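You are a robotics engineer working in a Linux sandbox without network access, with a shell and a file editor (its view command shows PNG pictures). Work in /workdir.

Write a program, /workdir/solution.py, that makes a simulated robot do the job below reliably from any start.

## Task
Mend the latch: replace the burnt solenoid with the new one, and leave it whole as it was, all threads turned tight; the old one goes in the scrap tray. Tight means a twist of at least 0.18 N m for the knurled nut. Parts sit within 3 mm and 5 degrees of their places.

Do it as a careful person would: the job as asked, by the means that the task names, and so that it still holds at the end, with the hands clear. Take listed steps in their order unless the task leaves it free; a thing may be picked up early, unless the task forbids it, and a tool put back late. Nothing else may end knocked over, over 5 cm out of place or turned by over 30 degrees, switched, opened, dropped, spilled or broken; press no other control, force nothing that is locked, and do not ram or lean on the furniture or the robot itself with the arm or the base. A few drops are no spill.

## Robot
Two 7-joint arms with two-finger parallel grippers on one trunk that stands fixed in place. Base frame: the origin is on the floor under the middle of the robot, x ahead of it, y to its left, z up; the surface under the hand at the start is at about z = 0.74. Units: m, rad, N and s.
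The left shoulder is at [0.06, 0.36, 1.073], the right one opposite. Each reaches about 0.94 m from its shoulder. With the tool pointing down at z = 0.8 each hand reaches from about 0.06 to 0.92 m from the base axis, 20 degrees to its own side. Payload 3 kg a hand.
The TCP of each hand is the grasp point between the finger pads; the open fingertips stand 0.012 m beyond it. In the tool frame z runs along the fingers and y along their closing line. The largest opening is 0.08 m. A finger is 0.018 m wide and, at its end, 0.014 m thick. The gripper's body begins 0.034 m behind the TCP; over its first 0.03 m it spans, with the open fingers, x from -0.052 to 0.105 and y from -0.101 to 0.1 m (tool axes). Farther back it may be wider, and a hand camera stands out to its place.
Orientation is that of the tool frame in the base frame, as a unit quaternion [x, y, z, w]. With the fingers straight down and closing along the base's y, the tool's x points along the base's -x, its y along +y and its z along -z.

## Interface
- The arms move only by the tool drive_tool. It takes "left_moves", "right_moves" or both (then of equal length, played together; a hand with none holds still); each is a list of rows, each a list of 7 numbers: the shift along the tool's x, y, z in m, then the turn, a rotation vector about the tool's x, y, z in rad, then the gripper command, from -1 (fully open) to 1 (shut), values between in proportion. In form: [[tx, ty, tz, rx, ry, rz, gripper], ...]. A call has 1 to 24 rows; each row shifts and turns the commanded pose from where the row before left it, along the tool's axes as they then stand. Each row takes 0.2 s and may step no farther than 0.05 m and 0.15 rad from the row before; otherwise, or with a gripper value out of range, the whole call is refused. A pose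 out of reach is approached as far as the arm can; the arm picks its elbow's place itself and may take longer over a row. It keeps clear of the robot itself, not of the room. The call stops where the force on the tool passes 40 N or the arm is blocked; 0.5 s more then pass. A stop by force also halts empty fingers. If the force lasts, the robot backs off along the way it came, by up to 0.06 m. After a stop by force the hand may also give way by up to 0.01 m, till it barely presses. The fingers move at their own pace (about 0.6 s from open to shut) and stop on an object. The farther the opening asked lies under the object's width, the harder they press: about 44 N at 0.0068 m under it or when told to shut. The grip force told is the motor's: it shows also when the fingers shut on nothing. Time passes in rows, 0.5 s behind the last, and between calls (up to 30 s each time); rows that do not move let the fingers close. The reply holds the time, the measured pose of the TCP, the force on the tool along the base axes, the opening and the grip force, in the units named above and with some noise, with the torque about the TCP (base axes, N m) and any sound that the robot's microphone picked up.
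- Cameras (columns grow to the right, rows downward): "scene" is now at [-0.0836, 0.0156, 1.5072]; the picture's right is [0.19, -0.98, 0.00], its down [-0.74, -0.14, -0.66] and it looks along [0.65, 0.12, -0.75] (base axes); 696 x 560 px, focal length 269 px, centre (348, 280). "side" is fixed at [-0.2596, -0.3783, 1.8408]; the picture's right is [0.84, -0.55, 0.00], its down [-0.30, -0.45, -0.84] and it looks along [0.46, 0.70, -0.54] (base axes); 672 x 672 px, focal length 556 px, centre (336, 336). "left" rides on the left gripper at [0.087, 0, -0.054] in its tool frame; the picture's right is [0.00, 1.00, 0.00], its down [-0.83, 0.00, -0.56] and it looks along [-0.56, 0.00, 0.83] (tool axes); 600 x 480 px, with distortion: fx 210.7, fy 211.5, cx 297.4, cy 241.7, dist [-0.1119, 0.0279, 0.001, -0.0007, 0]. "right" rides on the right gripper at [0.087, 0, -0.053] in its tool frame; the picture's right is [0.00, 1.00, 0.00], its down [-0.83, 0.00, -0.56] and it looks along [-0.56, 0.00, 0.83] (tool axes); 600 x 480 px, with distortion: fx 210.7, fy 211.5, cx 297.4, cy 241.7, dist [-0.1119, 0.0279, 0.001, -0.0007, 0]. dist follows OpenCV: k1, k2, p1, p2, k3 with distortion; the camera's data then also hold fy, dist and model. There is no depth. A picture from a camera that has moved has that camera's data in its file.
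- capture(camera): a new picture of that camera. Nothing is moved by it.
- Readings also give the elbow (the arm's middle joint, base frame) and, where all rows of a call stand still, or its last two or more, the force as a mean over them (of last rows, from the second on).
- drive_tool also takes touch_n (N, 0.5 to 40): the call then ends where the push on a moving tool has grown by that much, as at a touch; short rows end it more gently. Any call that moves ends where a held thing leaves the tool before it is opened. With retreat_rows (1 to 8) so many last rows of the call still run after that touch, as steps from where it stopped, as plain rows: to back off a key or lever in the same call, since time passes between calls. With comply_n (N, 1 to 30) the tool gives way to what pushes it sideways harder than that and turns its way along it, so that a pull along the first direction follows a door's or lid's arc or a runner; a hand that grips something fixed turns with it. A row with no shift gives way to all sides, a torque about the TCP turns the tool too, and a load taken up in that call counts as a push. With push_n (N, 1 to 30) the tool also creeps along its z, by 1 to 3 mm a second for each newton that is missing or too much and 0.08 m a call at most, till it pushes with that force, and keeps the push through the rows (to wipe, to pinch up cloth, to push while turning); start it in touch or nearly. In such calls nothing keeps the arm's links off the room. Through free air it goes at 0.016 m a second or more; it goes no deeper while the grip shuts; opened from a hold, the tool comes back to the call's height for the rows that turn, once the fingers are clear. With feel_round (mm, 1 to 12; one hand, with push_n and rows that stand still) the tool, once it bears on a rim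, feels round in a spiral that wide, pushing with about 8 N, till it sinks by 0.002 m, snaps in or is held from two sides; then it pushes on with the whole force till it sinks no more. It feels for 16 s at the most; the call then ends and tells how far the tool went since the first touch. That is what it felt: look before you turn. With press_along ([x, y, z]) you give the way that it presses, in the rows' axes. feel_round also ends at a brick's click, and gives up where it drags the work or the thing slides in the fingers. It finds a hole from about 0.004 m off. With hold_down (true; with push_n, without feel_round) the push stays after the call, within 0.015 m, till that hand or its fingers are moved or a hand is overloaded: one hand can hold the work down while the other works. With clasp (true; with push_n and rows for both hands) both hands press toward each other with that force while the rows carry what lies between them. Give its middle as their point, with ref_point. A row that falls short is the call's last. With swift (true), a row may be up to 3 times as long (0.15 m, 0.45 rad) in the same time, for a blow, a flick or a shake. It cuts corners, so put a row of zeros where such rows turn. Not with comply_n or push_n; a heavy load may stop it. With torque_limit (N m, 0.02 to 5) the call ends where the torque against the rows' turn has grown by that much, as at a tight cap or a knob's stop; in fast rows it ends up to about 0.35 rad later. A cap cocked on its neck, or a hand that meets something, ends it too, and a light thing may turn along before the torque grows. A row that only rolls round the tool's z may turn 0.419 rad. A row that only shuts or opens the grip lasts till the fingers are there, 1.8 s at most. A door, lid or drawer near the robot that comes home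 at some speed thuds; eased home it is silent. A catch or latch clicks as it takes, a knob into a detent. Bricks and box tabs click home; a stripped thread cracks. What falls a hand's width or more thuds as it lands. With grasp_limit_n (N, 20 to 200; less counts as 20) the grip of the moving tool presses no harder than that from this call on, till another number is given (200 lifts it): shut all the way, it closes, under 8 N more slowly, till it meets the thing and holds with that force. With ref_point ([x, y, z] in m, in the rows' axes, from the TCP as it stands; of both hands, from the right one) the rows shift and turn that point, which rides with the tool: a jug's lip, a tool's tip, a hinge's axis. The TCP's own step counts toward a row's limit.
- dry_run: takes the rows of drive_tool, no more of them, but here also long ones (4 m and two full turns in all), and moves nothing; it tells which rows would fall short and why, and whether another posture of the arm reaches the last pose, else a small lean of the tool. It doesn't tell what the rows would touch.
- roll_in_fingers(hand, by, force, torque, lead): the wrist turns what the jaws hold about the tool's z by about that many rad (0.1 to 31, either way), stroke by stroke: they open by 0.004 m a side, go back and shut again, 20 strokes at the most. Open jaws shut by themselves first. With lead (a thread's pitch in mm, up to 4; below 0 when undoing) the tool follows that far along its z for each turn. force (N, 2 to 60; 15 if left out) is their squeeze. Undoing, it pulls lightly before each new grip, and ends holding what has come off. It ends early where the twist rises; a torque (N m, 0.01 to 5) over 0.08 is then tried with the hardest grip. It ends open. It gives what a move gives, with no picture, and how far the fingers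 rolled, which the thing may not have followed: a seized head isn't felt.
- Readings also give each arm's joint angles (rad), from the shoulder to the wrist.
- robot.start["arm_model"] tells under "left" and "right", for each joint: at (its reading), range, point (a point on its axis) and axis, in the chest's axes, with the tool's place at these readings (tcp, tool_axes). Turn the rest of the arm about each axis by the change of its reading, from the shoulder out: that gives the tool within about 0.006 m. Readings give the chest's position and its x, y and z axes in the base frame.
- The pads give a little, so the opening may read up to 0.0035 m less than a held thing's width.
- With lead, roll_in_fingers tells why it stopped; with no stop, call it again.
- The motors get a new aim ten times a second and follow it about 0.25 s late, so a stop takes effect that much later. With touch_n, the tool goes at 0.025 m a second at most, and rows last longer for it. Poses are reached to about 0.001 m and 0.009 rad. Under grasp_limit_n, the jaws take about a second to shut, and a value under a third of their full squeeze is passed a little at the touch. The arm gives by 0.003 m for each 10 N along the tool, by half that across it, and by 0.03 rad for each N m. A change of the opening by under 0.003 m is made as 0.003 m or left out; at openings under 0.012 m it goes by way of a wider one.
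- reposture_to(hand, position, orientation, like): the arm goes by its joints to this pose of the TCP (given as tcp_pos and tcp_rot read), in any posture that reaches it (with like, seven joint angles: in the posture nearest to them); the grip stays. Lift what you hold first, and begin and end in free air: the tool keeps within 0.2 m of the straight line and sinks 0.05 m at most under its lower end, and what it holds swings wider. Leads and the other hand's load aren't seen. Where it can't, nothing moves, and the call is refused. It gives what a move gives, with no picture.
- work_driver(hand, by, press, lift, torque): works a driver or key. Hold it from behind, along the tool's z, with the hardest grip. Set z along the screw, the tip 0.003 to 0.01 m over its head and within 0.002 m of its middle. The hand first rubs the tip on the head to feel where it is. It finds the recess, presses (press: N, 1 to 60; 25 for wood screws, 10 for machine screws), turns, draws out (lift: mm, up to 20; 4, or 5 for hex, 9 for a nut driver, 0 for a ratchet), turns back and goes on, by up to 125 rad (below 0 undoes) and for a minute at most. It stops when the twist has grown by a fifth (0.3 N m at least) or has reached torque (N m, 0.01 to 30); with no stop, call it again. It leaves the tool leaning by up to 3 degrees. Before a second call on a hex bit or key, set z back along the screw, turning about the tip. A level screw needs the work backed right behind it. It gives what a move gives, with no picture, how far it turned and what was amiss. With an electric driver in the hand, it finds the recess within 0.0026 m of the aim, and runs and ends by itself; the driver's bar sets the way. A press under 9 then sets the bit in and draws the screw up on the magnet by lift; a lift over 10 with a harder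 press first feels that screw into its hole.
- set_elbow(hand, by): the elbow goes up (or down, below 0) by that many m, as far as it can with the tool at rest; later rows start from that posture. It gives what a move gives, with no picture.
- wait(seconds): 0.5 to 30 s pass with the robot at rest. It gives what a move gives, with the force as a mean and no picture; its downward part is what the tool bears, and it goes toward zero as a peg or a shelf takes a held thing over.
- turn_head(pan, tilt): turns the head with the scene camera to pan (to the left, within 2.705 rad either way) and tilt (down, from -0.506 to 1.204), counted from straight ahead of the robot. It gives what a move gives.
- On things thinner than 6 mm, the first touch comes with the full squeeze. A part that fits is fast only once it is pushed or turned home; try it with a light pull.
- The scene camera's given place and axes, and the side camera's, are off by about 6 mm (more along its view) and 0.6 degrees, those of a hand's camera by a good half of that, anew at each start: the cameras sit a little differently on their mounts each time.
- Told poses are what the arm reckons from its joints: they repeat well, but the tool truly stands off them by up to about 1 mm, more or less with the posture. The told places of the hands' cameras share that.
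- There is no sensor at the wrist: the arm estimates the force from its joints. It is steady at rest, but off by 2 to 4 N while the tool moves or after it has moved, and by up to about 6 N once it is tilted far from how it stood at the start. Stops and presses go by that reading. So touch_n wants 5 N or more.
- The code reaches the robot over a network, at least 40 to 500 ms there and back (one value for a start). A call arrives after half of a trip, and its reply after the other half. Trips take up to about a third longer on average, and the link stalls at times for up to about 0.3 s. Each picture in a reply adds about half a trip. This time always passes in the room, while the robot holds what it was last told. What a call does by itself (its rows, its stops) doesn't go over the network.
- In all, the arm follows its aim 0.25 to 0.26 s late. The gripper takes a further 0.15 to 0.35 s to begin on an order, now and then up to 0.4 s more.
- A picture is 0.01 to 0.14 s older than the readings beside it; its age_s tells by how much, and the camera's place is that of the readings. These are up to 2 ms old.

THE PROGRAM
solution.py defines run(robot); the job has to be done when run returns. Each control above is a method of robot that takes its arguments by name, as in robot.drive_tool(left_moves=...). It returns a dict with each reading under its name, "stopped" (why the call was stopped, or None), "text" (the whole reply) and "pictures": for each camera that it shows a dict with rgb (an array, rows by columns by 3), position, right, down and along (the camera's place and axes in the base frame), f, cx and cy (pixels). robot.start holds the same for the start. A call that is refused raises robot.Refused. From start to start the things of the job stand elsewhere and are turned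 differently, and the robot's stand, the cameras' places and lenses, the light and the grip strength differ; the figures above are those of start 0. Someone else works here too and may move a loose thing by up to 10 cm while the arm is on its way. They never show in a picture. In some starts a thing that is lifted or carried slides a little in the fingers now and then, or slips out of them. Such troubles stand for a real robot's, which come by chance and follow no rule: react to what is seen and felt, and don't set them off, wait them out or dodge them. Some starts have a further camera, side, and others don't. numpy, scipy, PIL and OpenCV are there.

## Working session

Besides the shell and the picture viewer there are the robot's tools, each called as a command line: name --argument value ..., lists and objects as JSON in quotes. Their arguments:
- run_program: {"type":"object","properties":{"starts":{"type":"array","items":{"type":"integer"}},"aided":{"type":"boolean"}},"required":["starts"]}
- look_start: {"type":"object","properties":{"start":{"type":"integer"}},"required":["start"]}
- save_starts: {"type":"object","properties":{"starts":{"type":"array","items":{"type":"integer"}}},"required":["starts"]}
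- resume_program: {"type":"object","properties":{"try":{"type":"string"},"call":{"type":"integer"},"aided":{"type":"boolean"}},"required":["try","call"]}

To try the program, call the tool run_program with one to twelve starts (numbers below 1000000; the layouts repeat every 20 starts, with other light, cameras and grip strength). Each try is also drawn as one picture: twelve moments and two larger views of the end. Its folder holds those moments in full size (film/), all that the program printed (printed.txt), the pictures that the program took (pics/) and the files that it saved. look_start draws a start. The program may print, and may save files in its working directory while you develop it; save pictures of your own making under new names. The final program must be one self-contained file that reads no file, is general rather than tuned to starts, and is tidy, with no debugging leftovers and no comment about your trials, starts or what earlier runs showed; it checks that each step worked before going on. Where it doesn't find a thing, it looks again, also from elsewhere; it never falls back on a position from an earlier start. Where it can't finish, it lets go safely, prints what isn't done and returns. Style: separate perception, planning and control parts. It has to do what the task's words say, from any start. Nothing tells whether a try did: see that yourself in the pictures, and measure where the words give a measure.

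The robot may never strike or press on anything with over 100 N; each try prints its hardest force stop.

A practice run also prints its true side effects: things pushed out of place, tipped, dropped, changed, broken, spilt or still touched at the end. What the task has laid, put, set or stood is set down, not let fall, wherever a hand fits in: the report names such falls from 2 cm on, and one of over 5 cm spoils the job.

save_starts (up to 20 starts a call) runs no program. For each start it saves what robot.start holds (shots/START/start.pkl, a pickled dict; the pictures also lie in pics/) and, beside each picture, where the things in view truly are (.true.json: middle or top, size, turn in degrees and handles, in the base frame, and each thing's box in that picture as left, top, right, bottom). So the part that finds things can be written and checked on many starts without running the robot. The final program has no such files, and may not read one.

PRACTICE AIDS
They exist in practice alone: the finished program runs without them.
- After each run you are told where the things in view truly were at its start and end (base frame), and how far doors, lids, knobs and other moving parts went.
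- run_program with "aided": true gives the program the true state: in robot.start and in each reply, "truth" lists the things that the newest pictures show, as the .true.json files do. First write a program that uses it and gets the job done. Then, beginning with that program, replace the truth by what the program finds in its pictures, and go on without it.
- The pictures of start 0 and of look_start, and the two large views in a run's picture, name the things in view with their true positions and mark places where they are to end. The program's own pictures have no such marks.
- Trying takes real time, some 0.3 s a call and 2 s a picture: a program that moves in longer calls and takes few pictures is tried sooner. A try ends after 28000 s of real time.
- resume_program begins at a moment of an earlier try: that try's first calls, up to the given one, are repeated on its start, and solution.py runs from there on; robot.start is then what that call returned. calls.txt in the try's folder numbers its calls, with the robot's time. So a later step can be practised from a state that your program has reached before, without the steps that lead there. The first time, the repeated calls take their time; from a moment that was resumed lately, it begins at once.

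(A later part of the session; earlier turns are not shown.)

```bash
cd /workdir && cat src/b_shapes.py src/c_see.py
```

```text
# ---------------------------------------------------------------------------
# Shapes
# ---------------------------------------------------------------------------

def shift(x=0.0, y=0.0, z=0.0, rx=0.0, ry=0.0, rz=0.0):
    """The pose made of a translation and a rotation vector."""
    pose = np.eye(4)
    pose[:3, :3] = Rotation.from_rotvec([rx, ry, rz]).as_matrix()
    pose[:3, 3] = x, y, z
    return pose


def apply(pose, points):
    """Points, moved by a pose or by each of a stack of poses."""
    offset = pose[:, None, :3, 3] if pose.ndim == 3 else pose[:3, 3]
    return np.asarray(points) @ np.swapaxes(pose[..., :3, :3], -1, -2) + offset


def heading(pose):
    return np.arctan2(pose[..., 1, 0], pose[..., 0, 0])


def lean(pose):
    return np.arccos(np.clip(pose[..., 2, 2], -1, 1))


def wrapped(angle):
    return (angle + np.pi) % (2 * np.pi) - np.pi


def at_height(pose, z):
    return shift(z=z - pose[2, 3]) @ pose


def upright(pose, angle=None):
    """The pose without its lean, and with another heading if one is given."""
    return shift(*pose[:3, 3], rz=heading(pose) if angle is None else angle)


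def apart(one, other):
    """Level distance between two poses."""
    return float(np.linalg.norm(one[:2, 3] - other[:2, 3]))


def alike(one, other, distance):
    return apart(one, other) < distance and abs(wrapped(heading(one) - heading(other))) < 0.1


def stands(pose):
    """Whether a pose is upright on the table."""
    return lean(pose) < 1e-3 and abs(pose[2, 3] - TABLE) < 1e-4


class Solid:
    """A convex body of one colour, with sample points along its edges."""

    def __init__(self, colour, corners, spacing=0.0025):
        self.colour = colour
        self.corners = np.array(corners, float)
        hull = ConvexHull(self.corners)
        self.planes = np.unique(hull.equations.round(7), axis=0)
        samples = []
        for face, neighbours in enumerate(hull.neighbors):
            for opposite, other in enumerate(neighbours):
                normals = hull.equations[[face, other], :3]
                if other < face or normals[0] @ normals[1] > 0.9999:
                    continue
                a, b = self.corners[np.delete(hull.simplices[face], opposite)]
                length = np.linalg.norm(b - a)
                count = int(length / spacing)
                samples += [(a + (b - a) * (k + 0.5) / count, (b - a) / length, *normals)
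                            for k in range(count)]
        self.samples = np.array(samples).reshape(-1, 4, 3)

    def outline(self, eye):
        """Points and directions of the edges that bound the body as seen from eye."""
        facing = np.einsum("nkd,nd->nk", self.samples[:, 2:], eye - self.samples[:, 0]) > 0
        rim = self.samples[facing[:, 0] != facing[:, 1]]
        return rim[:, 0], rim[:, 1]

    def entry(self, eye, rays):
        """The multiple of each ray at which it enters the body (inf for a miss)."""
        speed = rays @ self.planes[:, :3].T
        height = self.planes[:, :3] @ eye + self.planes[:, 3]
        crossing = -height / np.where(abs(speed) < 1e-12, 1e-12, speed)
        enter = np.where(speed < 0, crossing, -np.inf).max(axis=1)
        leave = np.where(speed >= 0, crossing, np.inf).min(axis=1)
        return np.where((enter < leave) & (leave > 0), enter, np.inf)


def box(xs, ys, zs):
    return [(x, y, z) for x in xs for y in ys for z in zs]


def slab(length, width, bottom, top):
    return box((-length / 2, length / 2), (-width / 2, width / 2), (bottom, top))


def drum(radius, bottom, top, sides=32):
    angles = np.arange(sides) * 2 * np.pi / sides
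    return [(radius * np.cos(a), radius * np.sin(a), z) for a in angles for z in (bottom, top)]


def rounded(length, width, bottom, top, radius):
    """A slab with all its edges rounded."""
    ways = np.array([way for way in box(*[(-1, 0, 1)] * 3) if any(way)], float)
    ways *= radius / np.linalg.norm(ways, axis=1, keepdims=True)
    core = slab(length - 2 * radius, width - 2 * radius, bottom + radius, top - radius)
    return [np.add(corner, way) for corner in core for way in ways]


def solenoid_solids(colour, coil):
    """A coil in a steel frame that covers its ends and its underside."""
    ends = [box((0.017 * end, 0.020 * end), (-0.012, 0.012), (0, 0.024)) for end in (-1, 1)]
    return (Solid(colour, coil, 0.002), *(Solid("steel", plate, 0.002) for plate in (*ends, slab(0.036, 0.024, 0, 0.002))))


@dataclass(frozen=True, eq=False)
class Part:
    """A loose thing. Its first solid is the one it is recognised by."""
    name: str
    solids: tuple
    length: float
    width: float
    height: float
    grasp_z: float = 0.0      # of the TCP over the underside
    jaw_gap: float = 0.0      # opening of the jaws on the way to it

    @property
    def colour(self):
        return self.solids[0].colour

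    @property
    def long(self):
        """Whether its heading matters."""
        return self.length > self.width

    def middle(self, pose):
        return apply(pose, (0, 0, self.height / 2))

    def lowest(self, pose):
        return min(apply(pose, solid.corners)[:, 2].min() for solid in self.solids)

    def turned(self, pose, **rotation):
        """The pose, turned about the part's middle and its own axes."""
        return pose @ shift(z=self.height / 2, **rotation) @ shift(z=-self.height / 2)


NUT = Part("nut", (Solid("black", drum(0.0125, 0.0045, 0.016), 0.002), Solid("brass", drum(0.0072, 0, 0.0045, 16), 0.002)),
           0.026, 0.026, 0.016, 0.0145, 0.042)
COVER = Part("cover", (Solid("green", slab(0.136, 0.052, 0, 0.032)),), 0.136, 0.052, 0.032, 0.018, 0.08)
NEW = Part("new solenoid", solenoid_solids("blue", rounded(0.035, 0.0225, 0.0015, 0.0235, 0.004)),
           0.040, 0.024, 0.024, 0.024, 0.042)
OLD = Part("burnt solenoid", solenoid_solids("brown", rounded(0.036, 0.0225, 0.001, 0.0245, 0.003)),
           0.040, 0.024, 0.024, 0.024, 0.042)
TRAY = Part("scrap tray", (Solid("red", slab(0.104, 0.079, 0, 0) + slab(0.112, 0.087, 0.020, 0.022), 0.005),),
            0.112, 0.087, 0.025)

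PLUNGER = 0.012           # beyond a solenoid's body
FINGERTIP = 0.012         # beyond the TCP
WIDEST = 0.08             # opening of the jaws
PALM = 0.034              # behind the TCP

# The latch's origin is on the table under its stud; its x runs from the pocket to the stud.
PLATE_Z = 0.013
STUD_Z = 0.054
LATCH_BASE = (Solid("dark", slab(0.200, 0.084, 0, 0.0097), 0.004),
              Solid("steel", slab(0.176, 0.060, 0.010, PLATE_Z), 0.004))
LATCH_RIM = Solid("steel", slab(0.128, 0.044, PLATE_Z, 0.023), 1.0)
SEAT = {NEW: shift(x=-0.038, z=PLATE_Z), OLD: shift(x=-0.038, z=PLATE_Z),
        COVER: shift(z=PLATE_Z), NUT: shift(z=PLATE_Z + COVER.height)}


def placed(solids, pose):
    """A scene is a list of (solid, pose)."""
    return [(solid, pose) for solid in solids]


def latch_scene(parts):
    """The latch with the given parts in their seats, in its own frame."""
    return placed(LATCH_BASE, np.eye(4)) + [body for part in parts for body in placed(part.solids, SEAT[part])]


def hand_solids(opening):
    """Fingers and palm, as far as they hide things from the hand's camera.

    The hand's frame is upright: its origin is the TCP, its z runs from the fingertips to
    the wrist, and its camera looks along x.
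    """
    half = opening / 2 - 0.001
    solids = [Solid("hand", box((-0.03, 0.06), (-0.11, 0.11), (0.038, 0.06)), 1.0)]
    for side in (-1, 1):
        pad = box((-0.011, 0.011), (side * half, side * (half + 0.018)), (-0.011, 0.008))
        link = (box((-0.011, 0.011), (side * (half + 0.004), side * (half + 0.021)), (0.0, 0.006))
                + box((-0.014, 0.014), (side * (half + 0.016), side * (half + 0.045)), (0.04,)))
        solids += [Solid("hand", pad, 1.0), Solid("hand", link, 1.0)]
    return solids


# ---------------------------------------------------------------------------
# Perception
# ---------------------------------------------------------------------------

# How each colour stands out, as weights on red, green and blue. Where two colours
# meet, the one listed first shows the edge.
CONTRAST = {"blue": (-0.6, -0.4, 1.0), "green": (-0.6, 1.0, -0.4), "red": (1.0, -0.5, -0.5),
            "brass": (0.7, 0.3, -1.0), "black": (-0.3, -0.4, -0.3), "brown": (-0.2, -0.4, -0.4), "dark": (-0.4, -0.4, -0.2)}
VIVID = ("blue", "green", "red")


class View:
    """A picture with its camera. Colours are scaled so that the table is about (1, 1, 1)."""

    def __init__(self, picture, mount=np.eye(4), camera_to_hand=None, opening=0.08):
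        self.told = camera_pose(picture)
        self.pose = self.told @ mount
        self.hand = None if camera_to_hand is None else self.told @ camera_to_hand
        self.hides = [] if self.hand is None else placed(hand_solids(opening), self.hand)
        self.focal = np.array([picture["f"], picture.get("fy", picture["f"])], float)
        self.centre = np.array([picture["cx"], picture["cy"]], float)
        self.dist = np.array(picture.get("dist", np.zeros(5)), float)
        image = np.asarray(picture["rgb"], np.float32)
        some = image[::4, ::4].reshape(-1, 3)
        pale = some[some.min(axis=1) >= np.median(some.min(axis=1))]
        self.image = image / np.maximum(np.median(pale, axis=0), 1.0)
        self.size = np.array(image.shape[1::-1])

    @property
    def eye(self):
        return self.pose[:3, 3]

    def pixels(self, points, pose=None):
        """Where points show; those far off the axis or behind the camera go out of the picture."""
        local = apply(np.linalg.inv(self.pose if pose is None else pose), points)
        x, y = (local[..., k] / np.maximum(local[..., 2], 1e-4) for k in (0, 1))
        k1, k2, p1, p2, k3 = self.dist
        r = np.minimum(x * x + y * y, 6.0)
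        gain = 1 + r * (k1 + r * (k2 + r * k3))
        bent = np.stack([x * gain + 2 * p1 * x * y + p2 * (r + 2 * x * x),
                         y * gain + 2 * p2 * x * y + p1 * (r + 2 * y * y)], axis=-1)
        return bent * self.focal + self.centre

    def shows(self, pixels, border=3):
        return np.all((pixels > border) & (pixels < self.size - 1 - border), axis=-1)

    def on_level(self, pixels, z):
        """The points at height z that pixels show; those above the horizon come to lie far away."""
        matrix = np.array([[self.focal[0], 0, self.centre[0]], [0, self.focal[1], self.centre[1]], [0, 0, 1]])
        flat = cv2.undistortPoints(np.array(pixels, float)[:, None], matrix, self.dist)[:, 0]
        rays = np.c_[flat, np.ones(len(flat))] @ self.pose[:3, :3].T
        return self.eye + rays * (z - self.eye[2]) / np.minimum(rays[:, 2:], -0.01)

    def colours(self, pixels):
        """The picture's colours at an array of pixels."""
        where = np.moveaxis(pixels[..., ::-1], -1, 0)
        return np.stack([ndimage.map_coordinates(self.image[..., k], where, order=1, mode="nearest")
                         for k in range(3)], axis=-1)

    def first_hit(self, scene, points):
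        """On the ray to each point: the first colour met, and the share of the way at which it is met."""
        scene = list(scene) + self.hides
        shares = [np.full(len(points), 1e9)]
        for solid, pose in scene:
            shares.append(solid.entry(apply(np.linalg.inv(pose), self.eye), (points - self.eye) @ pose[:3, :3]))
        names = np.array(["table"] + [solid.colour for solid, _ in scene])
        return names[np.argmin(shares, axis=0)], np.min(shares, axis=0)


def camera_pose(picture):
    pose = np.eye(4)
    pose[:3, :3] = Rotation.from_matrix(np.c_[picture["right"], picture["down"], picture["along"]]).as_matrix()
    pose[:3, 3] = picture["position"]
    return pose


def looks(colour, rgb):
    """Which of an array of table-scaled colours pass for the named one."""
    red, green, blue = np.moveaxis(rgb, -1, 0)
    light = rgb.max(axis=-1)
    if colour == "blue":
        return (blue - red > 0.36 * light + 0.025) & (blue - green > 0.17 * light + 0.012)
    if colour == "green":
        return (green - red > 0.22 * light + 0.03) & (green - blue > 0.10 * light + 0.02)
    if colour == "red":
        return (red - green > 0.36 * light + 0.03) & (green - blue < 0.19 * (red - blue))
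    if colour == "brown":
        return ((red - green > 0.08 * light + 0.003) & (red - green < 0.36 * light + 0.03) & (light < 0.65)
                & ~looks("brass", rgb))
    if colour == "brass":
        return (green - blue > 0.25 * light + 0.03) & (red > green)
    if colour == "black":
        return (light < 0.45) & (light - rgb.min(axis=-1) < 0.1)
    return (light > 0.42) & (light - rgb.min(axis=-1) < 0.2 * light)


def blobs(view, part, z=TABLE):
    """Rough poses (score, pose) for each patch of the part's colour that has its outline, best first."""
    corners = part.solids[0].corners
    mask = looks(part.colour, cv2.GaussianBlur(view.image, (0, 0), 0.8))
    contours, _ = cv2.findContours(mask.astype(np.uint8), cv2.RETR_LIST, cv2.CHAIN_APPROX_NONE)
    found = []
    for contour in contours:
        if cv2.contourArea(contour, oriented=True) > -12:
            continue
        rim = np.concatenate([contour[:, 0] + step for step in ((0.5, 0), (-0.5, 0), (0, 0.5), (0, -0.5))])
        patch = cv2.convexHull(rim.astype(np.float32))
        area, middle = polygon_measures(patch)
        spot = view.on_level([middle], z + part.height / 2)[0]
        if cv2.contourArea(contour) < 0.4 * area:
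            continue
        best = (0.0, None)
        for angle in np.arange(0, np.pi, np.pi / 24) if part.long else [0.0]:
            pose = shift(spot[0], spot[1], z, rz=angle)
            shape = cv2.convexHull(view.pixels(apply(pose, corners)).astype(np.float32))
            size, centre = polygon_measures(shape)
            if not 0.3 < area / max(size, 1e-6) < 3:
                break
            common = cv2.intersectConvexConvex(patch, (shape + middle - centre).astype(np.float32))[0]
            score = common / (area + size - common)
            if best[0] < score <= 1:
                pose[:2, 3] += (spot - view.on_level([centre], z + part.height / 2)[0])[:2]
                best = (score, pose)
        if best[1] is not None:
            found.append(best)
    return sorted(found, key=lambda pair: -pair[0])


def polygon_measures(polygon):
    moments = cv2.moments(polygon)
    area = max(moments["m00"], 1e-9)
    return area, np.array([moments["m10"], moments["m01"]]) / area


def expected_edges(view, scene, around):
    """The scene's visible colour edges: points, pixels, normals in the picture, contrast along them."""
    points, along = [], []
    for solid, pose in scene:
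        rim, directions = solid.outline(apply(np.linalg.inv(pose), view.eye))
        points.append(apply(pose, rim))
        along.append(directions @ pose[:3, :3].T)
    points, along = np.concatenate(points), np.concatenate(along)
    rays = points - view.eye
    reach = np.linalg.norm(rays, axis=1, keepdims=True)
    aside = np.cross(rays, along)
    aside *= 1.5 * reach / view.focal[0] / np.maximum(np.linalg.norm(aside, axis=1, keepdims=True), 1e-9)
    everything = list(scene) + list(around)
    ahead, behind = (view.first_hit(everything, points + sign * aside)[0] for sign in (1, -1))
    bare = view.first_hit(everything, points)[1] > 1 - 0.0004 / reach[:, 0]
    contrast = np.zeros((len(points), 3))
    for colour, weights in reversed(CONTRAST.items()):
        usable = (ahead != behind) & (((ahead != "hand") & (behind != "hand")) | (colour in VIVID))
        contrast[usable & (ahead == colour)] = weights
        contrast[usable & (behind == colour)] = np.negative(weights)
    pixels = view.pixels(points)
    keep = bare & contrast.any(axis=1) & view.shows(pixels, 8)
    points, along, aside, pixels, contrast = (a[keep] for a in (points, along, aside, pixels, contrast))
    normals = (view.pixels(points + 1e-4 * along) - pixels)[:, ::-1] * (1, -1)
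    normals *= np.sign(np.sum(normals * (view.pixels(points + aside) - pixels), axis=1, keepdims=True))
    return points, pixels, normals / np.maximum(np.linalg.norm(normals, axis=1, keepdims=True), 1e-12), contrast


def match_edges(view, scene, around, span):
    """Looks for each expected edge within span pixels: points, found pixels, normals, number expected."""
    points, pixels, normals, contrast = expected_edges(view, scene, around)
    steps = np.arange(-span - 2, span + 2.01, 0.5)
    tangents = normals[:, ::-1] * (1, -1)
    grid = (pixels[:, None, None] + steps[:, None, None] * normals[:, None, None]
            + np.array([-1.0, 0.0, 1.0])[:, None] * tangents[:, None, None])
    profile = np.einsum("nskc,nc->ns", view.colours(grid), contrast) / 3
    slope = 2 * ndimage.gaussian_filter1d(profile, 1.6, axis=1, order=1, mode="nearest")
    peak = np.argmax((slope * (1 - 0.3 * (steps / span) ** 2))[:, 4:-4], axis=1) + 4
    rows = np.arange(len(peak))
    for _ in range(2):
        peak += np.argmax(np.stack([slope[rows, peak + k] for k in (-1, 0, 1)]), axis=0) - 1
    before, top, after = (slope[rows, peak + k] for k in (-1, 0, 1))
    offset = steps[peak] + 0.25 * (before - after) / np.minimum(before - 2 * top + after, -1e-9)
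    good = (top > 0.02) & (top >= before) & (top >= after)
    return points[good], (pixels + offset[:, None] * normals)[good], normals[good], len(points)


@dataclass
class Fit:
    pose: np.ndarray
    mount: np.ndarray     # the correction of the camera's told pose
    support: float        # the share of the expected edges that the pictures show


def fit(views, scene, pose, slack, around=(), mount_slack=(0,) * 6, spans=(12, 6, 3, 2)):
    """Fits the pose of a scene, given in its own frame, to the edges in the views.

    slack and mount_slack tell how far the scene and the camera's mount may be off, along
    and about their own axes; the views are left with the corrected mount.
    """
    scale = np.array([*slack, *mount_slack], float)
    free = np.flatnonzero(scale)
    cameras = [view.pose for view in views]
    state = np.zeros(12)

    def misses(state, matches):
        body, mount = pose @ shift(*state[:6]), shift(*state[6:])
        return np.concatenate([np.sum((view.pixels(apply(body, points), camera @ mount) - pixels) * normals, axis=1)
                               for view, camera, (points, pixels, normals) in zip(views, cameras, matches)])

    for span in spans:
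        body = pose @ shift(*state[:6])
        matches, expected = [], 0
        for view in views:
            points, pixels, normals, count = match_edges(view, [(s, body @ p) for s, p in scene], around, span)
            matches.append((apply(np.linalg.inv(body), points), pixels, normals))
            expected += count
        miss = misses(state, matches)
        slopes = np.stack([(misses(state + 1e-3 * scale * np.eye(12)[k], matches) - miss) * 1e3 for k in free], 1)
        step = np.zeros(len(free))
        for tolerance in np.geomspace(span, max(0.15 * span, 0.5), 6):
            weighted = slopes.T / (1 + ((miss + slopes @ step) / tolerance) ** 2)
            step = -np.linalg.solve(weighted @ slopes + np.eye(len(free)), weighted @ miss + state[free] / scale[free])
        state[free] += step * scale[free]
        for view, camera in zip(views, cameras):
            view.pose = camera @ shift(*state[6:])
    close = np.count_nonzero(abs(misses(state, matches)) < 1.2)
    return Fit(pose @ shift(*state[:6]), np.linalg.inv(views[0].told) @ views[0].pose, close / max(expected, 12))
```

```bash
cd /workdir && cat src/c_see2.py src/c_see3.py; cat src/x_stress.py src/z_dev.py build.sh; cat lv.py
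```

```text
class Bench:
    """What a picture from high up tells of the table: its outline, and what else stands on it."""

    CELL = 0.005

    def __init__(self, view, latch, known):
        xs = latch[0, 3] + np.arange(-0.3, 0.5, self.CELL)
        ys = latch[1, 3] + np.arange(-0.55, 0.45, self.CELL)
        points = np.array(box(xs, ys, (TABLE,)))
        shape = len(xs), len(ys)
        places = points[:, :2].reshape(*shape, 2)
        pixels = view.pixels(points)
        rgb = view.colours(pixels).reshape(*shape, 3)
        met = view.first_hit(known, points)[0].reshape(shape)
        seen = view.shows(pixels).reshape(shape) & (met != "hand")
        bare = seen & looks("table", rgb)
        other = seen & ~bare & ~ndimage.binary_dilation(seen & (met != "table"), iterations=4)

        printed = (other & ndimage.binary_fill_holes(bare | ~seen & (met == "hand"))
                   & (looks("green", rgb) | looks("black", rgb)) & (places[..., 0] > latch[0, 3] + 0.08))
        self.leaflet = leaflet_body(view, places[ndimage.binary_opening(printed, np.ones((2, 2)))], xs[-1])

        steepness = np.hypot(*np.gradient(ndimage.gaussian_filter(np.log(rgb.mean(axis=-1) + 0.05), 0.7)))
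        before = apply(np.linalg.inv(self.leaflet[1]), points)[:, 0].reshape(shape) < 0
        labels, _ = ndimage.label(bare & before & (steepness < 0.06))
        if not labels.any():
            raise Trouble("the table does not show")
        self.edges = ConvexHull(places[labels == np.argmax(np.bincount(labels[labels > 0]))]).equations

        inside = self.inset(points).reshape(shape) > 0.02
        labels, count = ndimage.label(ndimage.binary_opening(other & inside, iterations=2))
        heaps = [places[labels == k] for k in range(1, count + 1)]
        self.heaps = [(Solid("other", [(*p, z) for p in heap for z in (TABLE, TABLE + 0.06)], 1.0), np.eye(4))
                      for heap in heaps if len(heap) > 150]

    def inset(self, points):
        """How far points lie within the table's outline."""
        return -(points[..., :2] @ self.edges[:, :2].T + self.edges[:, 2]).max(axis=-1)

    def allows(self, view, pose):
        """Whether what a view seems to show at this pose is on the table, and not the leaflet's print."""
        middle = apply(pose, [(0, 0, 0.012)])
        beyond = apply(np.linalg.inv(self.leaflet[1]), middle)[0, 0]
        return (self.inset(middle)[0] > -0.03 - max(beyond, 0) and beyond < 0.12
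                and view.first_hit([self.leaflet], middle)[0][0] != "other")


def leaflet_body(view, marks, farthest):
    """The space taken by the leaflet, which leans back from the table; marks are where its print seems to lie."""
    best = (-1.0, shift(farthest, 0, TABLE), 1.0)
    for angle in np.radians(np.arange(-35, 35.1, 1.5)) if len(marks) > 20 else ():
        turn = shift(z=TABLE, rz=angle)
        depth, side = (marks @ turn[:2, :2]).T
        ends = np.percentile(side[depth < depth.min() + 0.12], (2, 98))
        depths = depth.min() + np.arange(-0.1, 0.005, 0.002)
        middle = ends.mean()
        lines = apply(turn, box(depths, middle + np.linspace(-0.15, 0.15, 31), (0,)))
        light = np.log(view.colours(view.pixels(lines)).mean(axis=-1) + 0.05).reshape(len(depths), -1)
        step = abs(np.median(light[2:] - light[:-2], axis=1))
        if step.max() > best[0]:
            foot = depths[np.argmax(step > 0.7 * step.max())]
            best = (step.max(), turn @ shift(foot, middle), max(0.26, np.ptp(ends) / 2 + 0.04))
    _, pose, half = best
    return Solid("other", box((0.0, 1.0), (-half, half), (-0.005,)) + box((0.19, 1.0), (-half, half), (0.27,)), 9.0), pose


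def depth_in(body, points):
    """How deep points lie in a placed solid; below zero, about how far they are from it."""
    solid, pose = body
    return -(apply(np.linalg.inv(pose), points) @ solid.planes[:, :3].T + solid.planes[:, 3]).max(axis=-1)


@cache
def skin(part, count=400):
    """Points spread evenly over a part's bare surface, their normals, and the solid that each lies on."""
    hulls = [ConvexHull(solid.corners) for solid in part.solids]
    faces = np.concatenate([hull.points[hull.simplices] for hull in hulls])
    areas = np.linalg.norm(np.cross(faces[:, 1] - faces[:, 0], faces[:, 2] - faces[:, 0]), axis=1)
    chosen = np.searchsorted(np.cumsum(areas) / areas.sum(), (np.arange(count) + 0.5) / count)
    points = np.einsum("nk,nkd->nd", np.random.default_rng(0).dirichlet(np.ones(3), count), faces[chosen])
    normals = np.concatenate([hull.equations[:, :3] for hull in hulls])[chosen]
    solids = np.concatenate([[k] * len(hull.simplices) for k, hull in enumerate(hulls)])[chosen]
    bare = np.all([depth_in(body, points + out * normals) < 0 for body in placed(part.solids, np.eye(4))
                   for out in (0.001, 0.002, 0.003)], axis=0)
    return points[bare], normals[bare], solids[bare]


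def colour_share(view, part, pose, around=()):
    """The share of the part's main colour that shows where it should, were the part at this pose."""
    points, normals, solids = skin(part)
    points = apply(pose, points)
    rays = view.eye - points
    facing = np.sum(rays * (normals @ pose[:3, :3].T), axis=1) > 0.4 * np.linalg.norm(rays, axis=1)
    pixels = view.pixels(points)
    seen = facing & (solids == 0) & view.shows(pixels) & (view.first_hit(around, points)[1] > 0.99)
    return float(looks(part.colour, view.colours(pixels[seen])).mean()) if seen.sum() > 8 else 0.0


def facing_like(part, pose, other):
    """The pose, or the same with the part's ends swapped: whichever points more like the other."""
    return pose if pose[:3, 0] @ other[:3, 0] >= 0 else part.turned(pose, rz=np.pi)


def candidates(view, part, bench):
    """Rough poses at which a part may stand on the table, best first."""
    return [pose for score, pose in blobs(view, part) if score > 0.4 and bench.allows(view, pose)]


def sight(view, part, guess, around, bench):
    """The pose of a part that stands upright in view, at the guess or elsewhere, or None."""
    model = placed(part.solids, np.eye(4))
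    best, found = 0.5, None
    for pose in [guess] + candidates(view, part, bench)[:3]:
        trial = fit([view], model, pose, (0.01, 0.01, 0, 0, 0, 0.2 * part.long), around)
        if trial.support > best and colour_share(view, part, trial.pose, around) > 0.3:
            best, found = trial.support + 0.05, facing_like(part, trial.pose, guess)
    return found


def in_fingers(view, part, offset, around):
    """A lifted part's pose in the hand's frame: the given one, unless it has plainly slid or tipped between the pads."""
    slack = (0.003 * part.long, 0.001, 0.006, 0, 0.1 * part.long, 0.01 * part.long)
    found = max((fit([view], placed(part.solids, offset), view.hand @ shift(z=-sunk), slack, around)
                 for sunk in np.arange(0, part.height, 0.008)), key=lambda trial: trial.support)
    slide = np.linalg.inv(view.hand) @ found.pose if found.support > 0.45 else np.eye(4)
    if lean(slide) < 0.075:
        along, _, up = part.middle(slide @ offset) - part.middle(offset)
        slide = shift(x=along * (abs(along) > 0.0025), z=up * (up < -0.002))
    return slide @ offset


def plunger_signs(view, pose):
    """How strongly a rod shows off the back and the front end of an upright solenoid."""
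    signs = []
    for end in (-1, 1):
        points = box(end * np.linspace(0.024, 0.031, 8), np.linspace(-0.005, 0.005, 21), (0.012,))
        points = apply(pose, points)
        light = view.colours(view.pixels(points)).mean(axis=-1).reshape(8, 21)
        bare = (view.first_hit(placed(NEW.solids, pose), points)[1] > 1).reshape(8, 21).all(axis=1)
        sides = np.stack([light[:, :2].mean(axis=1), light[:, -2:].mean(axis=1)])[..., None]
        ridge = np.maximum(np.maximum(light - sides.max(axis=0), sides.min(axis=0) - light), 0)
        signs.append(np.median(ridge[bare, 4:-4], axis=0).max() if bare.sum() >= 3 else 0.0)
    return signs


def plunger_ahead(views, pose):
    """An upright solenoid's pose with its x toward the plunger, or None where the views leave that open."""
    back, front = np.sum([plunger_signs(view, pose) for view in views], axis=0)
    if max(back, front) < max(0.12, 2.5 * min(back, front)):
        return None
    return pose if front > back else NEW.turned(pose, rz=np.pi)


def hole_sign(views, pose):
    """How plainly the stud's hole shows in the top of a cover at this pose; below zero if the face is blank."""
    sign = 0.0
    for view in views:
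        centre, ring = (looks("green", view.colours(view.pixels(apply(pose, drum(radius, *[COVER.height] * 2))))).mean()
                        for radius in (0.0015, 0.009))
        ray = view.eye - apply(pose, (0, 0, COVER.height))
        sign += max(ray @ pose[:3, 2], 0) / np.linalg.norm(ray) * (ring - centre - 0.3)
    return sign


def plate_sign(views, pose, around):
    """How plainly the steel plate shows on the underside of a new solenoid at this pose; below zero if the face is blue."""
    points = apply(pose, box(np.linspace(-0.011, 0.011, 5), (-0.005, 0, 0.005), (0.0005,)))
    sign = 0.04 * pose[2, 2]
    for view in views:
        rays, pixels = points - view.eye, view.pixels(points)
        facing = rays @ pose[:3, 2] / np.linalg.norm(rays, axis=1)
        seen = (facing > 0.25) & view.shows(pixels) & (view.first_hit(around, points)[1] > 0.99)
        red, _, blue = view.colours(pixels).T
        sign += np.mean(seen * facing * (0.3 - (blue - red) / (np.maximum(blue, red) + 0.01)))
    return sign


def rolls(part, pose):
    return [part.turned(pose, rx=quarters * np.pi / 2) for quarters in range(4)]


def squared(part, pose):
    """The pose, turned about the part's middle till a face of it is level."""
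    axis = np.argmax(abs(pose[2, :3]))
    turn, _ = Rotation.align_vectors((0, 0, np.sign(pose[2, axis])), pose[:3, axis])
    return shift(*part.middle(pose), *turn.as_rotvec()) @ shift(*-part.middle(pose)) @ pose


def levelled(part, pose):
    """The pose, laid exactly flat on the table if it is nearly so."""
    flat = squared(part, pose)
    above = part.lowest(flat) - TABLE
    return shift(z=-above) @ flat if abs(pose[2, :3]).max() > np.cos(0.17) and abs(above) < 0.003 else pose


def sits(part, pose, seat):
    """Whether a pose is that of the seat. The nut may stand anywhere on its stud."""
    *aside, above = part.middle(pose) - part.middle(seat)
    axis, askew, highest = (2, 0.15, 0.008) if part is NUT else (0, 0.08, 0.003)
    return (np.hypot(*aside) < 0.0025 and -0.003 < above < highest
            and abs(pose[:3, axis] @ seat[:3, axis]) > np.cos(askew))


def filled(view, tray):
    """Whether something of a solenoid's size hides the tray's floor."""
    points = apply(tray, box(np.linspace(-0.04, 0.04, 21), np.linspace(-0.028, 0.028, 15), (0.02,)))
    red, green, _ = view.colours(view.pixels(points)).T
    return np.mean(red - green < 0.3 * red) > 0.1


class Clues:
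    """What a view tells for (up to 1) and against (down to -1) each of a part's solids being at a point."""

    STEP = 3      # pixels between the rays that are cast on what is known

    def __init__(self, view, part, around, bench):
        self.view = view
        coarse = tuple(view.size[::-1] // self.STEP)
        ground = view.on_level(np.indices(coarse)[::-1].reshape(2, -1).T * self.STEP + self.STEP // 2, TABLE)
        met, share = view.first_hit(around, ground)
        foreign = (view.first_hit([bench.leaflet] + bench.heaps, ground)[0] == "other") | (bench.inset(ground) < 0)
        alike = (met == "table") & foreign | np.isin(met, ("dark", "brown")) & (part is NUT)
        self.depth, weight = (cv2.resize(values.reshape(coarse).astype(np.float32), view.size, None, 0, 0, cv2.INTER_NEAREST)
                              for values in (share * np.linalg.norm(ground - view.eye, axis=1), np.where(alike, 0.15, 1)))
        rgb = cv2.GaussianBlur(view.image, (0, 0), 0.8)
        if part.colour not in VIVID:
            weight *= np.clip(2.5 - 6.0 * rgb.min(axis=-1), 0.2, 1)
        own = {solid.colour: looks(solid.colour, rgb) for solid in part.solids if solid.colour != "steel"}
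        against = np.clip(3.0 * rgb.max(axis=-1) - 0.3, 0, 1)
        coloured = np.any(list(own.values()), axis=0)
        signs = {colour: np.where(shows, weight, -against * ~coloured) for colour, shows in own.items()}
        maps = [signs.get(solid.colour, -1.0 * coloured) for solid in part.solids] + [weight * coloured]
        self.maps = np.array([cv2.GaussianBlur(np.float32(signs), (0, 0), 1.0) for signs in maps])

    def at(self, points, solids):
        """The clues at points, and whether they are in sight."""
        pixels = self.view.pixels(points)
        columns, rows = np.moveaxis(np.clip(pixels + 0.5, 0, self.view.size - 1).astype(int), -1, 0)
        seen = self.view.shows(pixels) & (np.linalg.norm(points - self.view.eye, axis=-1) < self.depth[rows, columns] + 0.004)
        return seen * self.maps[solids, rows, columns], seen


class Study:
    """Views from several sides, searched for a part that may lie any way up."""

    CELL = 0.005

    def __init__(self, views, part, around, bench):
        self.views, self.part, self.around, self.bench = views, part, around, bench
        self.clues = [Clues(view, part, around, bench) for view in views]

    def spots(self, centre, reach):
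        """Points where the views agree on something of the part's colour, the likeliest first."""
        offsets = np.arange(-reach, reach, self.CELL)
        grid = np.stack(np.meshgrid(centre[0] + offsets, centre[1] + offsets, TABLE + np.arange(0.01, 0.07, 0.01)), -1)
        blur = (self.part.width / 3 / self.CELL,) * 2 + (0,)
        signs, seen = np.array([clues.at(grid, -1) for clues in self.clues]).swapaxes(0, 1)
        strength = (sum(np.sqrt(ndimage.gaussian_filter(sign, blur)) for sign in signs)
                    / np.maximum(ndimage.gaussian_filter(seen.sum(axis=0), blur), 3))
        points = grid[strength > 0.1]
        free = [depth_in(body, points) < 0 for body in self.around if body[0] is not LATCH_RIM]
        strength[strength > 0.1] *= np.all(free + [self.bench.inset(points) > -0.03,
                                                   depth_in(self.bench.leaflet, points) < 0.02], axis=0)
        window = (int(1.5 * self.part.length / self.CELL),) * 2 + (5,)
        peaks = (strength > 0.1) & (strength == ndimage.maximum_filter(strength, window))
        merit = strength[peaks] - np.linalg.norm(grid[peaks][:, :2] - centre[:2], axis=1)
        return grid[peaks][np.argsort(-merit)]

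    def agreement(self, middles, turns):
        """For the part at each of many poses: how much speaks for it, and how much could."""
        points, normals, solids = skin(self.part)
        matrices = turns.as_matrix().swapaxes(1, 2)
        points, normals = (points - (0, 0, self.part.height / 2)) @ matrices + middles[:, None], normals @ matrices
        score = most = 0
        for clues in self.clues:
            rays = clues.view.eye - points
            facing = np.maximum(np.sum(rays * normals, axis=-1), 0) / np.linalg.norm(rays, axis=-1) ** 3
            signs, seen = clues.at(points, solids)
            score, most = score + np.sum(facing * signs, axis=1), most + np.sum(facing * seen * (solids == 0), axis=1)
        sunk = np.maximum(TABLE - 0.001 - points[..., 2].min(axis=1), 0)
        return score - 50 * most * sunk, most

    def rough_pose(self, spot):
        """The pose that agrees best with the views, bred from many about a spot, and how well it agrees."""
        rng = np.random.default_rng(0)
        quarters = Rotation.create_group("O")
        turns = Rotation.from_quat(rng.normal(size=(600, 4)))
        middles = spot + rng.normal(0, 0.1 * self.part.length, (600, 3))
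        score, most = self.agreement(middles, turns)
        for keep, spread in zip(np.geomspace(50, 5, 20).astype(int), np.geomspace(1, 0.05, 20)):
            parents = np.repeat(np.argsort(-score)[:keep], 300 // keep).reshape(keep, -1)
            noise = rng.normal(0, spread, (*parents.shape, 6)) * (rng.random((*parents.shape, 6)) < 0.6)
            flips = rng.integers(0, len(quarters), parents.shape) * (rng.random(parents.shape) < 0.2)
            noise[:, 0] = flips[:, 0] = 0
            noise, flips = noise.reshape(-1, 6), quarters[flips.ravel()] * quarters[0].inv()
            turns = turns[parents.ravel()] * Rotation.from_rotvec(0.3 * noise[:, 3:]) * flips
            middles = middles[parents.ravel()] + 0.15 * self.part.length * noise[:, :3]
            score, most = self.agreement(middles, turns)
            best = np.argmax(score.reshape(keep, -1), axis=1) + parents.shape[1] * np.arange(keep)
            turns, middles, score, most = turns[best], middles[best], score[best], most[best]
        k = np.argmax(score)
        return shift(*middles[k], *turns[k].as_rotvec()) @ shift(z=-self.part.height / 2), score[k] / max(most[k], 100)

    def find(self, centre):
        """The part's pose if the views show it near a point, else None."""
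        best, pose = 1.0, None
        for spot in self.spots(centre, 0.14)[:4]:
            rough, share = self.rough_pose(spot)
            found = max(self.fitted(squared(self.part, rough)), self.fitted(rough), key=lambda trial: trial.support)
            merit = found.support + min(share, 0.7)
            if share > 0.2 and found.support > 0.4 and merit > best:
                best, pose = merit, found.pose
            if best > 1.2:
                break
        if pose is None:
            return None
        if self.part is OLD:      # any of its sides may serve as the top
            pose = min(rolls(OLD, pose), key=lean)
        return levelled(self.part, self.right_way_up(pose))

    def fitted(self, pose):
        for spans in ((7, 5, 3), (3, 2)):
            found = fit(self.views, placed(self.part.solids, np.eye(4)), self.right_way_up(pose),
                        (0.003,) * 3 + (0.1,) * 3, self.around, spans=spans)
            pose = found.pose
        return found

    def right_way_up(self, pose):
        """Of the poses that have the same outline, the true one; the nut's gets a level y."""
        part = self.part
        if part is NUT:
            return part.turned(pose, rz=np.arctan2(pose[2, 1], pose[2, 0]))
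        if part is COVER:
            return max(rolls(part, pose)[::2], key=lambda turned: hole_sign(self.views, turned))
        if part is NEW:
            return max(rolls(part, pose), key=lambda turned: plate_sign(self.views, turned, self.around))
        return pose



# ---- development tail: drops things on purpose to exercise the recovery
HARSH=0.0
_rng=np.random.default_rng(); _budget={NUT:2,COVER:2,OLD:1,NEW:2}
_go=Job.go
def _dropping(self,arm,goal,rest=0):
    g=self.held
    if g and _budget[g.part]>0 and apart(arm.aim,goal)>0.03 and lean(arm.aim)<0.1 and _rng.random()<0.65:
        hands=route(arm.aim,goal,wrist_turn(arm.side,arm.aim,goal,arm.wrist),0.008,*self.passage(arm))
        loc=np.array([apply(np.linalg.inv(self.latch),g.part.middle(h@g.offset)) for h in hands])
        w=1.0*((abs(loc[:,0])<0.1+g.part.length/3)&(abs(loc[:,1])<0.055))
        if w.any():
            _budget[g.part]-=1
            w=w+0.1; k=_rng.choice(len(hands),p=w/w.sum())
            arm.reach(*hands[:k+1],speed=0.06)
            if _rng.random()<HARSH:
                arm.reach(shift(z=0.03)@arm.aim); arm.reach(arm.aim@shift(rx=_rng.normal(0,0.2),ry=_rng.normal(0,0.2)))
            self.robot.say('INJECT',g.part.name,np.round(loc[k]*1000))
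            arm.open(min(g.width+0.008,0.08)); arm.close(); arm.look()
            self.check_grip()
    return _go(self,arm,goal,rest)
Job.go=_dropping
_print=print
def print(*a): _print(*[str(x)[:70] for x in a]) if 'slipped out' not in str(a) and 'left the' not in str(a) else None


# ---- development tail: logging only
import warnings; warnings.filterwarnings('ignore','Gimbal')
import pickle as _pk, time as _time, traceback as _tb
_LOG = []; _STUDIES = []
def _ps(P): return None if P is None else str(np.round(P[:3,3]*1000,1).tolist())+str(np.round(np.degrees(Rotation.from_matrix(P[:3,:3]).as_euler('xyz')),1).tolist())
class _Proxy:
    def __init__(s, robot):
        s.r=robot; s.start=robot.start; s.Refused=robot.Refused; s.t=0; s.n=0; s.pics=0; s.f=open('log.txt','w'); s.truth=None
    def say(s,*a): s.f.write(' '.join(str(x) for x in a)+'\n'); s.f.flush()
    def __getattr__(s, name):
        def call(**k):
            r=getattr(s.r,name)(**k); s.n+=1
            e={kk:v for kk,v in r.items() if kk!='pictures'}
            e['pictures']={c:{**{kk:v for kk,v in p.items() if kk!='rgb'},'png':cv2.imencode('.png',np.ascontiguousarray(p['rgb']))[1]} for c,p in (r.get('pictures') or {}).items()}
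            _LOG.append((name,k,e))
            side='left' if 'left_moves' in k or k.get('hand')=='left' else 'right'
            if 't' in r:
                s.t=r['t']; rows=k.get(side+'_moves')
                snd=[f'{kk}:{v}' for kk,v in r.items() if 'sound' in kk or 'hear' in kk]
                Rm=Rotation.from_quat(r[side+'_tcp_rot']).as_matrix()*TOOL_SIGNS
                s.say(f'#{s.n} t{s.t} {name[:5]} {side[0]}',len(rows) if rows else '',{kk:v for kk,v in k.items() if 'moves' not in kk} or '',r[side+'_tcp_pos'],np.round(np.degrees(Rotation.from_matrix(Rm).as_euler('xyz')),1).tolist(),'F',r[side+'_ft_force'],'Tz',r[side+'_ft_torque'][2],'o',r[side+'_opening'],r[side+'_finger_force'],r.get('fingers rolled',''),*snd,(r['stopped'] or '')[:150])
            else: s.say(f'#{s.n} capture',k['camera'])
            if r.get('truth'):
                tr={x['name'][:7]:(x['centre'],x['yaw'],x['tilt']) for x in r['truth'] if 'centre' in x and x['name'] not in('orange t-shirt',)}
                new={n:v for n,v in tr.items() if (s.truth or {}).get(n)!=v}
                s.truth={**(s.truth or {}),**tr}
                if new: s.say('      TRUTH',new)
            return r
        return call
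def _instrument(say):
    g=globals()
    def wrap(name,fmt):
        f=g[name]
        def w(*a,**k):
            r=f(*a,**k); t=fmt(a,k,r)
            if t!='': say('    ',name,t)
            return r
        g[name]=w
    wrap('fit',lambda a,k,r:'' if a[3][3] else f'{a[1][0][0].colour} {_ps(a[2])} -> {_ps(r.pose)} sup {r.support:.2f}'+(f' mount {_ps(r.mount)}' if len(a[0])>1 else ''))
    wrap('in_fingers',lambda a,k,r:'same' if np.allclose(r,a[2]) else f'SLID {_ps(a[2])} -> {_ps(r)}')
    wrap('plunger_signs',lambda a,k,r:np.round(r,3).tolist())
    wrap('colour_share',lambda a,k,r:f'{a[1].name} {r:.2f}')
    wrap('sits',lambda a,k,r:r)
    wrap('filled',lambda a,k,r:r)
    for n in ('proper_grasp','righting_grasp'): wrap(n,lambda a,k,r:r and f'{r.side} {_ps(r.offset)} w{r.width} g{r.gap} {r.direct} rest {_ps(r.rest)}')
    def mwrap(cls,name,fmt):
        f=getattr(cls,name)
        def w(*a,**k):
            r=f(*a,**k); say('    ',name,fmt(a,k,r)); return r
        setattr(cls,name,w)
    _look=Arm.look
    def look(s):
        v=_look(s); v.n=len(_LOG); v.mount=s.mount; return v
    Arm.look=look
    def rec(a,k,r):
        S=a[0]; plain=lambda bs:[(s.colour,s.corners,p) for s,p in bs]
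        _STUDIES.append(dict(part=S.part.name,ns=[v.n for v in S.views],mount=S.views[0].mount,around=plain(S.around),edges=S.bench.edges,leaflet=plain([S.bench.leaflet]),heaps=plain(S.bench.heaps),centre=a[1],result=r))
        return f'{S.part.name} {_ps(r)}'
    mwrap(Study,'find',rec)
    mwrap(Study,'fitted',lambda a,k,r:f'{_ps(a[1])} -> {_ps(r.pose)} sup {r.support:.2f}')
    mwrap(Study,'rough_pose',lambda a,k,r:f'{np.round(a[1],3)} {r[1]:.2f}')
    mwrap(Study,'spots',lambda a,k,r:np.round(r[:4],3).tolist())
    mwrap(Arm,'feel_height',lambda a,k,r:round(r,4))
    mwrap(Arm,'twist',lambda a,k,r:f'{r[0]:.2f} {r[1]} j3 {a[0].joints[2]}')
    wrap('parking_place',lambda a,k,r:_ps(r))
    for n in ('survey','take_off','scrap_old','install','refit_nut','withdraw','locate','pick','insert','set_down','let_go','catch_thread','run_down','comes_tight','unscrew','find_pocket','calibrate','look_in_tray','over_tray'):
        def mk(n,f):
            def w(self,*a,**k):
                say('>>',n,*[x.name for x in a if isinstance(x,Part)])
                try: return f(self,*a,**k)
                except Trouble as e: say('!!',n,e); raise
            return w
        setattr(Job,n,mk(n,getattr(Job,n)))
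_run=run
def run(robot):
    p=_Proxy(robot); _instrument(p.say)
    try: _run(p)
    except Exception: import sys; sys.stdout.write(_tb.format_exc()[-1500:])
    finally: _pk.dump((robot.start,_LOG),open('log.pkl','wb')); _pk.dump(_STUDIES,open('studies.pkl','wb'))
#!/bin/bash
cd /workdir
cat src/a_head.py src/b_shapes.py src/c_see.py src/c_see2.py src/c_see3.py src/d_plan.py src/e_ctrl.py src/f_job.py > core.py
if [ "$1" = final ]; then cp core.py solution.py; else cat core.py src/z_dev.py $1 > solution.py; fi
python3 -c "import solution" && wc -l core.py
# lv.py run start from_call to_call [v]   compact log; v: also moves with joints
import sys,re,pickle,numpy as np
run,s,a,b=sys.argv[1],sys.argv[2],int(sys.argv[3]),int(sys.argv[4]); v=sys.argv[5] if len(sys.argv)>5 else ''
J=pickle.load(open(f'runs/{run}_start{s}/log.pkl','rb'))[1] if 'j' in v else None
n=0
for l in open(f'runs/{run}_start{s}/log.txt'):
    l=l.rstrip()
    m=re.match(r'#(\d+)',l)
    if m: n=int(m.group(1))
    if not a<=n<=b: continue
    if m:
        if 'capture' in l: continue
        why=re.search(r'stopped in row.*',l); w=''
        if why:
            t=why.group(0); w='TOUCH' if 'changed' in t else 'FORCE' if 'passed its' in t else 'SLIP' if 'left the tool' in t else 'TORQUE' if 'torque grew' in t else t[:70]
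        if not v and not w and 'grasp_limit' not in l: continue
        l=re.sub(r'stopped in row.*','',l); l=re.sub(r' t[\d.]+','',l,count=1); l=l.replace('drive ','').replace(', ',',')
        if 'f' not in v: l=re.sub(r'F \[.*\] Tz [-0-9.]*','',l)
        l=re.sub(r"\{'touch_n': ([\d.]+)\}",r'T\1',l); l=re.sub(r"\{'grasp_limit_n': (\d+)\}",r'G',l); l=re.sub(r"\{'hand.*?\}",'',l)
        if J:
            e=J[n-1]; side='left' if 'left_moves' in e[1] or e[1].get('hand')=='left' else 'right'
            l+=' '+str(np.round(e[2][side+'_joint angles'],1).tolist()).replace(', ',',')+' '+' '.join(f'{k}:{x}' for k,x in e[2].items() if 'reach' in k or 'short' in k)[:110]
        print(re.sub(' +',' ',l+' '+w)); continue
    k=l.split()[0] if l.split() else ''
    if k in('fitted','rough_pose','spots','fit','colour_share','plunger_signs','twist') and 'p' not in v: continue
    if k=='sits' or (k=='>>' and not v and l.split()[1] not in ('pick','insert','set_down','over_tray')): continue
    if k=='!!' and l.split()[1] not in('take_off','scrap_old','install','refit_nut','survey','find_pocket','withdraw'): continue
    if k=='TRUTH' and not v: continue
    print(re.sub(' +',' ',l.replace(', ',',').replace('.0,',',').replace('.0]',']'))[:150])
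```

```bash
cd /workdir && python3 lv.py 026 102 0 900 | tail -60; ls runs/026_start102
```

```text
#460 r 1 G [0.458,-0.1008,0.7639] [-0.3,-0.0,44.2] o 0.0235 42.2 
>> insert
 in_fingers same
#467 r 8 T8.0 [0.3977,0.0128,0.7787] [-0.3,0.2,89.5] o 0.0232 41.6 TOUCH
 find new solenoid [398.8,12.1,754.1][-1.7,-0.4,88.9]
 find cover [442,-243,740][0,0,66.9]
>> pick cover
 proper_grasp right [0,0,-18][0,0,0] w0.052 g0.08 True rest [0,0,0][0,0,0]
#492 r 1 G [0.4423,-0.243,0.7591] [0.2,-0.1,66.9] o 0.0516 42.6 
>> insert
 in_fingers same
#499 r 18 T8.0 [0.398,0.0505,0.7721] [0.1,-0.2,89.4] o 0.0516 41.7 TOUCH
 find cover [398.5,50,752.8][-0.1,-0,89.1]
 find nut [372.4,-138.3,740][0,0,-76.4]
>> pick nut
 proper_grasp right [0,0,-14.5][0,0,60] w0.026 g0.042 True rest [0,0,0][0,0,0]
#525 r 1 G [0.3728,-0.1384,0.7538] [0.2,0.3,-136.4] o 0.0244 41.9 
>> insert
INJECT nut [-106. 14. 59.]
#529 r 1 G [0.3842,-0.0553,0.8047] [0.3,0.2,-133.6] o 0.0 29.1 
!! refit_nut the nut has slipped out
 find nut [385.4,-110.3,752.5][89.8,-90,0]
 find nut [385.8,-109.7,752.5][90.5,-90,0]
>> pick nut
 righting_grasp left [-8.7,-0,-18.3][-0,-40,180] w0.026 g0.04 False rest [-1.2,0,0.6][0,-5,-180]
#559 l 1 G [0.386,-0.1292,0.7573] [0.0,50.1,-89.7] o 0.0244 41.7 
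 parking_place [399,-143.9,740.6][0,-5,44.5]
>> set_down
#562 l 16 T8.0 [0.4013,-0.1409,0.7611] [-0.1,-35.0,-135.6] o 0.0244 41.9 TOUCH
 find nut [399.8,-143.3,740][0,0,177.3]
>> pick nut
 proper_grasp right [0,0,-14.5][0,0,-30] w0.026 g0.042 True rest [0,0,0][0,0,0]
#582 r 1 G [0.3996,-0.1428,0.7546] [0.4,-0.1,-152.6] o 0.0246 41.8 
>> insert
 in_fingers same
#589 r 6 T8.0 [0.3978,0.0514,0.8054] [0.1,0.3,-129.6] o 0.0244 42.7 TOUCH
#596 r 1 G [0.3976,0.0508,0.8043] [0.4,0.2,-129.3] o 0.0246 28.0 
#597 r 12 {'torque_limit': 0.2} [0.3976,0.0513,0.804] [-0.2,-0.1,149.7] o 0.0244 27.4 TORQUE
#600 r 1 G [0.3979,0.0511,0.804] [-0.4,-0.3,124.2] o 0.0241 41.9 
#604 r 1 G [0.3976,0.0509,0.8045] [-0.0,0.3,-129.6] o 0.0249 28.1 
#605 r 12 {'torque_limit': 0.2} [0.3977,0.0513,0.8042] [-0.1,-0.1,113.8] o 0.0249 27.8 TORQUE
#608 r 1 G [0.3979,0.051,0.8043] [-0.1,0.1,124.2] o 0.0244 41.6 
#612 r 1 G [0.398,0.0513,0.8041] [0.1,0.5,-129.2] o 0.0249 28.6 
#613 r 12 {'torque_limit': 0.2} [0.3977,0.0507,0.8035] [-0.1,0.1,77.3] o 0.0249 28.2 TORQUE
#616 r 1 G [0.3979,0.0508,0.8037] [0.1,0.2,124.1] o 0.0244 41.3 
#620 r 1 G [0.3975,0.0506,0.8036] [0.1,-0.0,-129.6] o 0.0249 24.9 
#624 r 1 G [0.3977,0.0513,0.8035] [0.3,-0.1,-129.8] o 0.0249 27.9 
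#628 r 1 G [0.3975,0.0507,0.8034] [0.4,-0.0,-129.7] o 0.0246 25.1 
#632 r 1 G [0.3975,0.0509,0.8033] [-0.1,0.0,-129.6] o 0.0244 27.6 
#633 r 12 {'torque_limit': 0.2} [0.3975,0.051,0.8032] [0.1,-0.1,-152.5] o 0.0244 28.1 TORQUE
#636 r 1 G [0.398,0.0508,0.8033] [-0.0,-0.4,124.3] o 0.0246 42.3 
#640 r 1 G [0.3975,0.0507,0.8034] [-0.0,0.3,-129.1] o 0.0244 28.8 
#644 r 1 G [0.3973,0.0506,0.8035] [0.1,0.2,-129.3] o 0.0244 28.1 
#645 r 12 {'torque_limit': 0.2} [0.3982,0.0512,0.8028] [0.1,-0.2,2.3] o 0.0244 28.8 TORQUE
#648 r 1 G [0.3978,0.0509,0.8029] [-0.0,0.3,124.5] o 0.0241 41.9 
#649 r 20 {'torque_limit': 0.3} [0.3979,0.0507,0.8029] [0.0,-0.3,119.3] o 0.0241 42.1 TORQUE
#652 r 1 G [0.3978,0.0507,0.8027] [0.0,-0.3,124.5] o 0.0241 41.7 
#653 r 20 {'torque_limit': 0.3} [0.3977,0.0507,0.8027] [-0.0,-0.2,121.1] o 0.0241 42.1 TORQUE
#658 r 13 T8.0 [0.3979,0.0506,0.8132] [0.1,-0.1,121.8] o 0.0122 0.1 TOUCH
 feel_height 0.0
calls.txt
film
film.png
log.pkl
log.txt
pics
printed.txt
solution.py
studies.pkl
```

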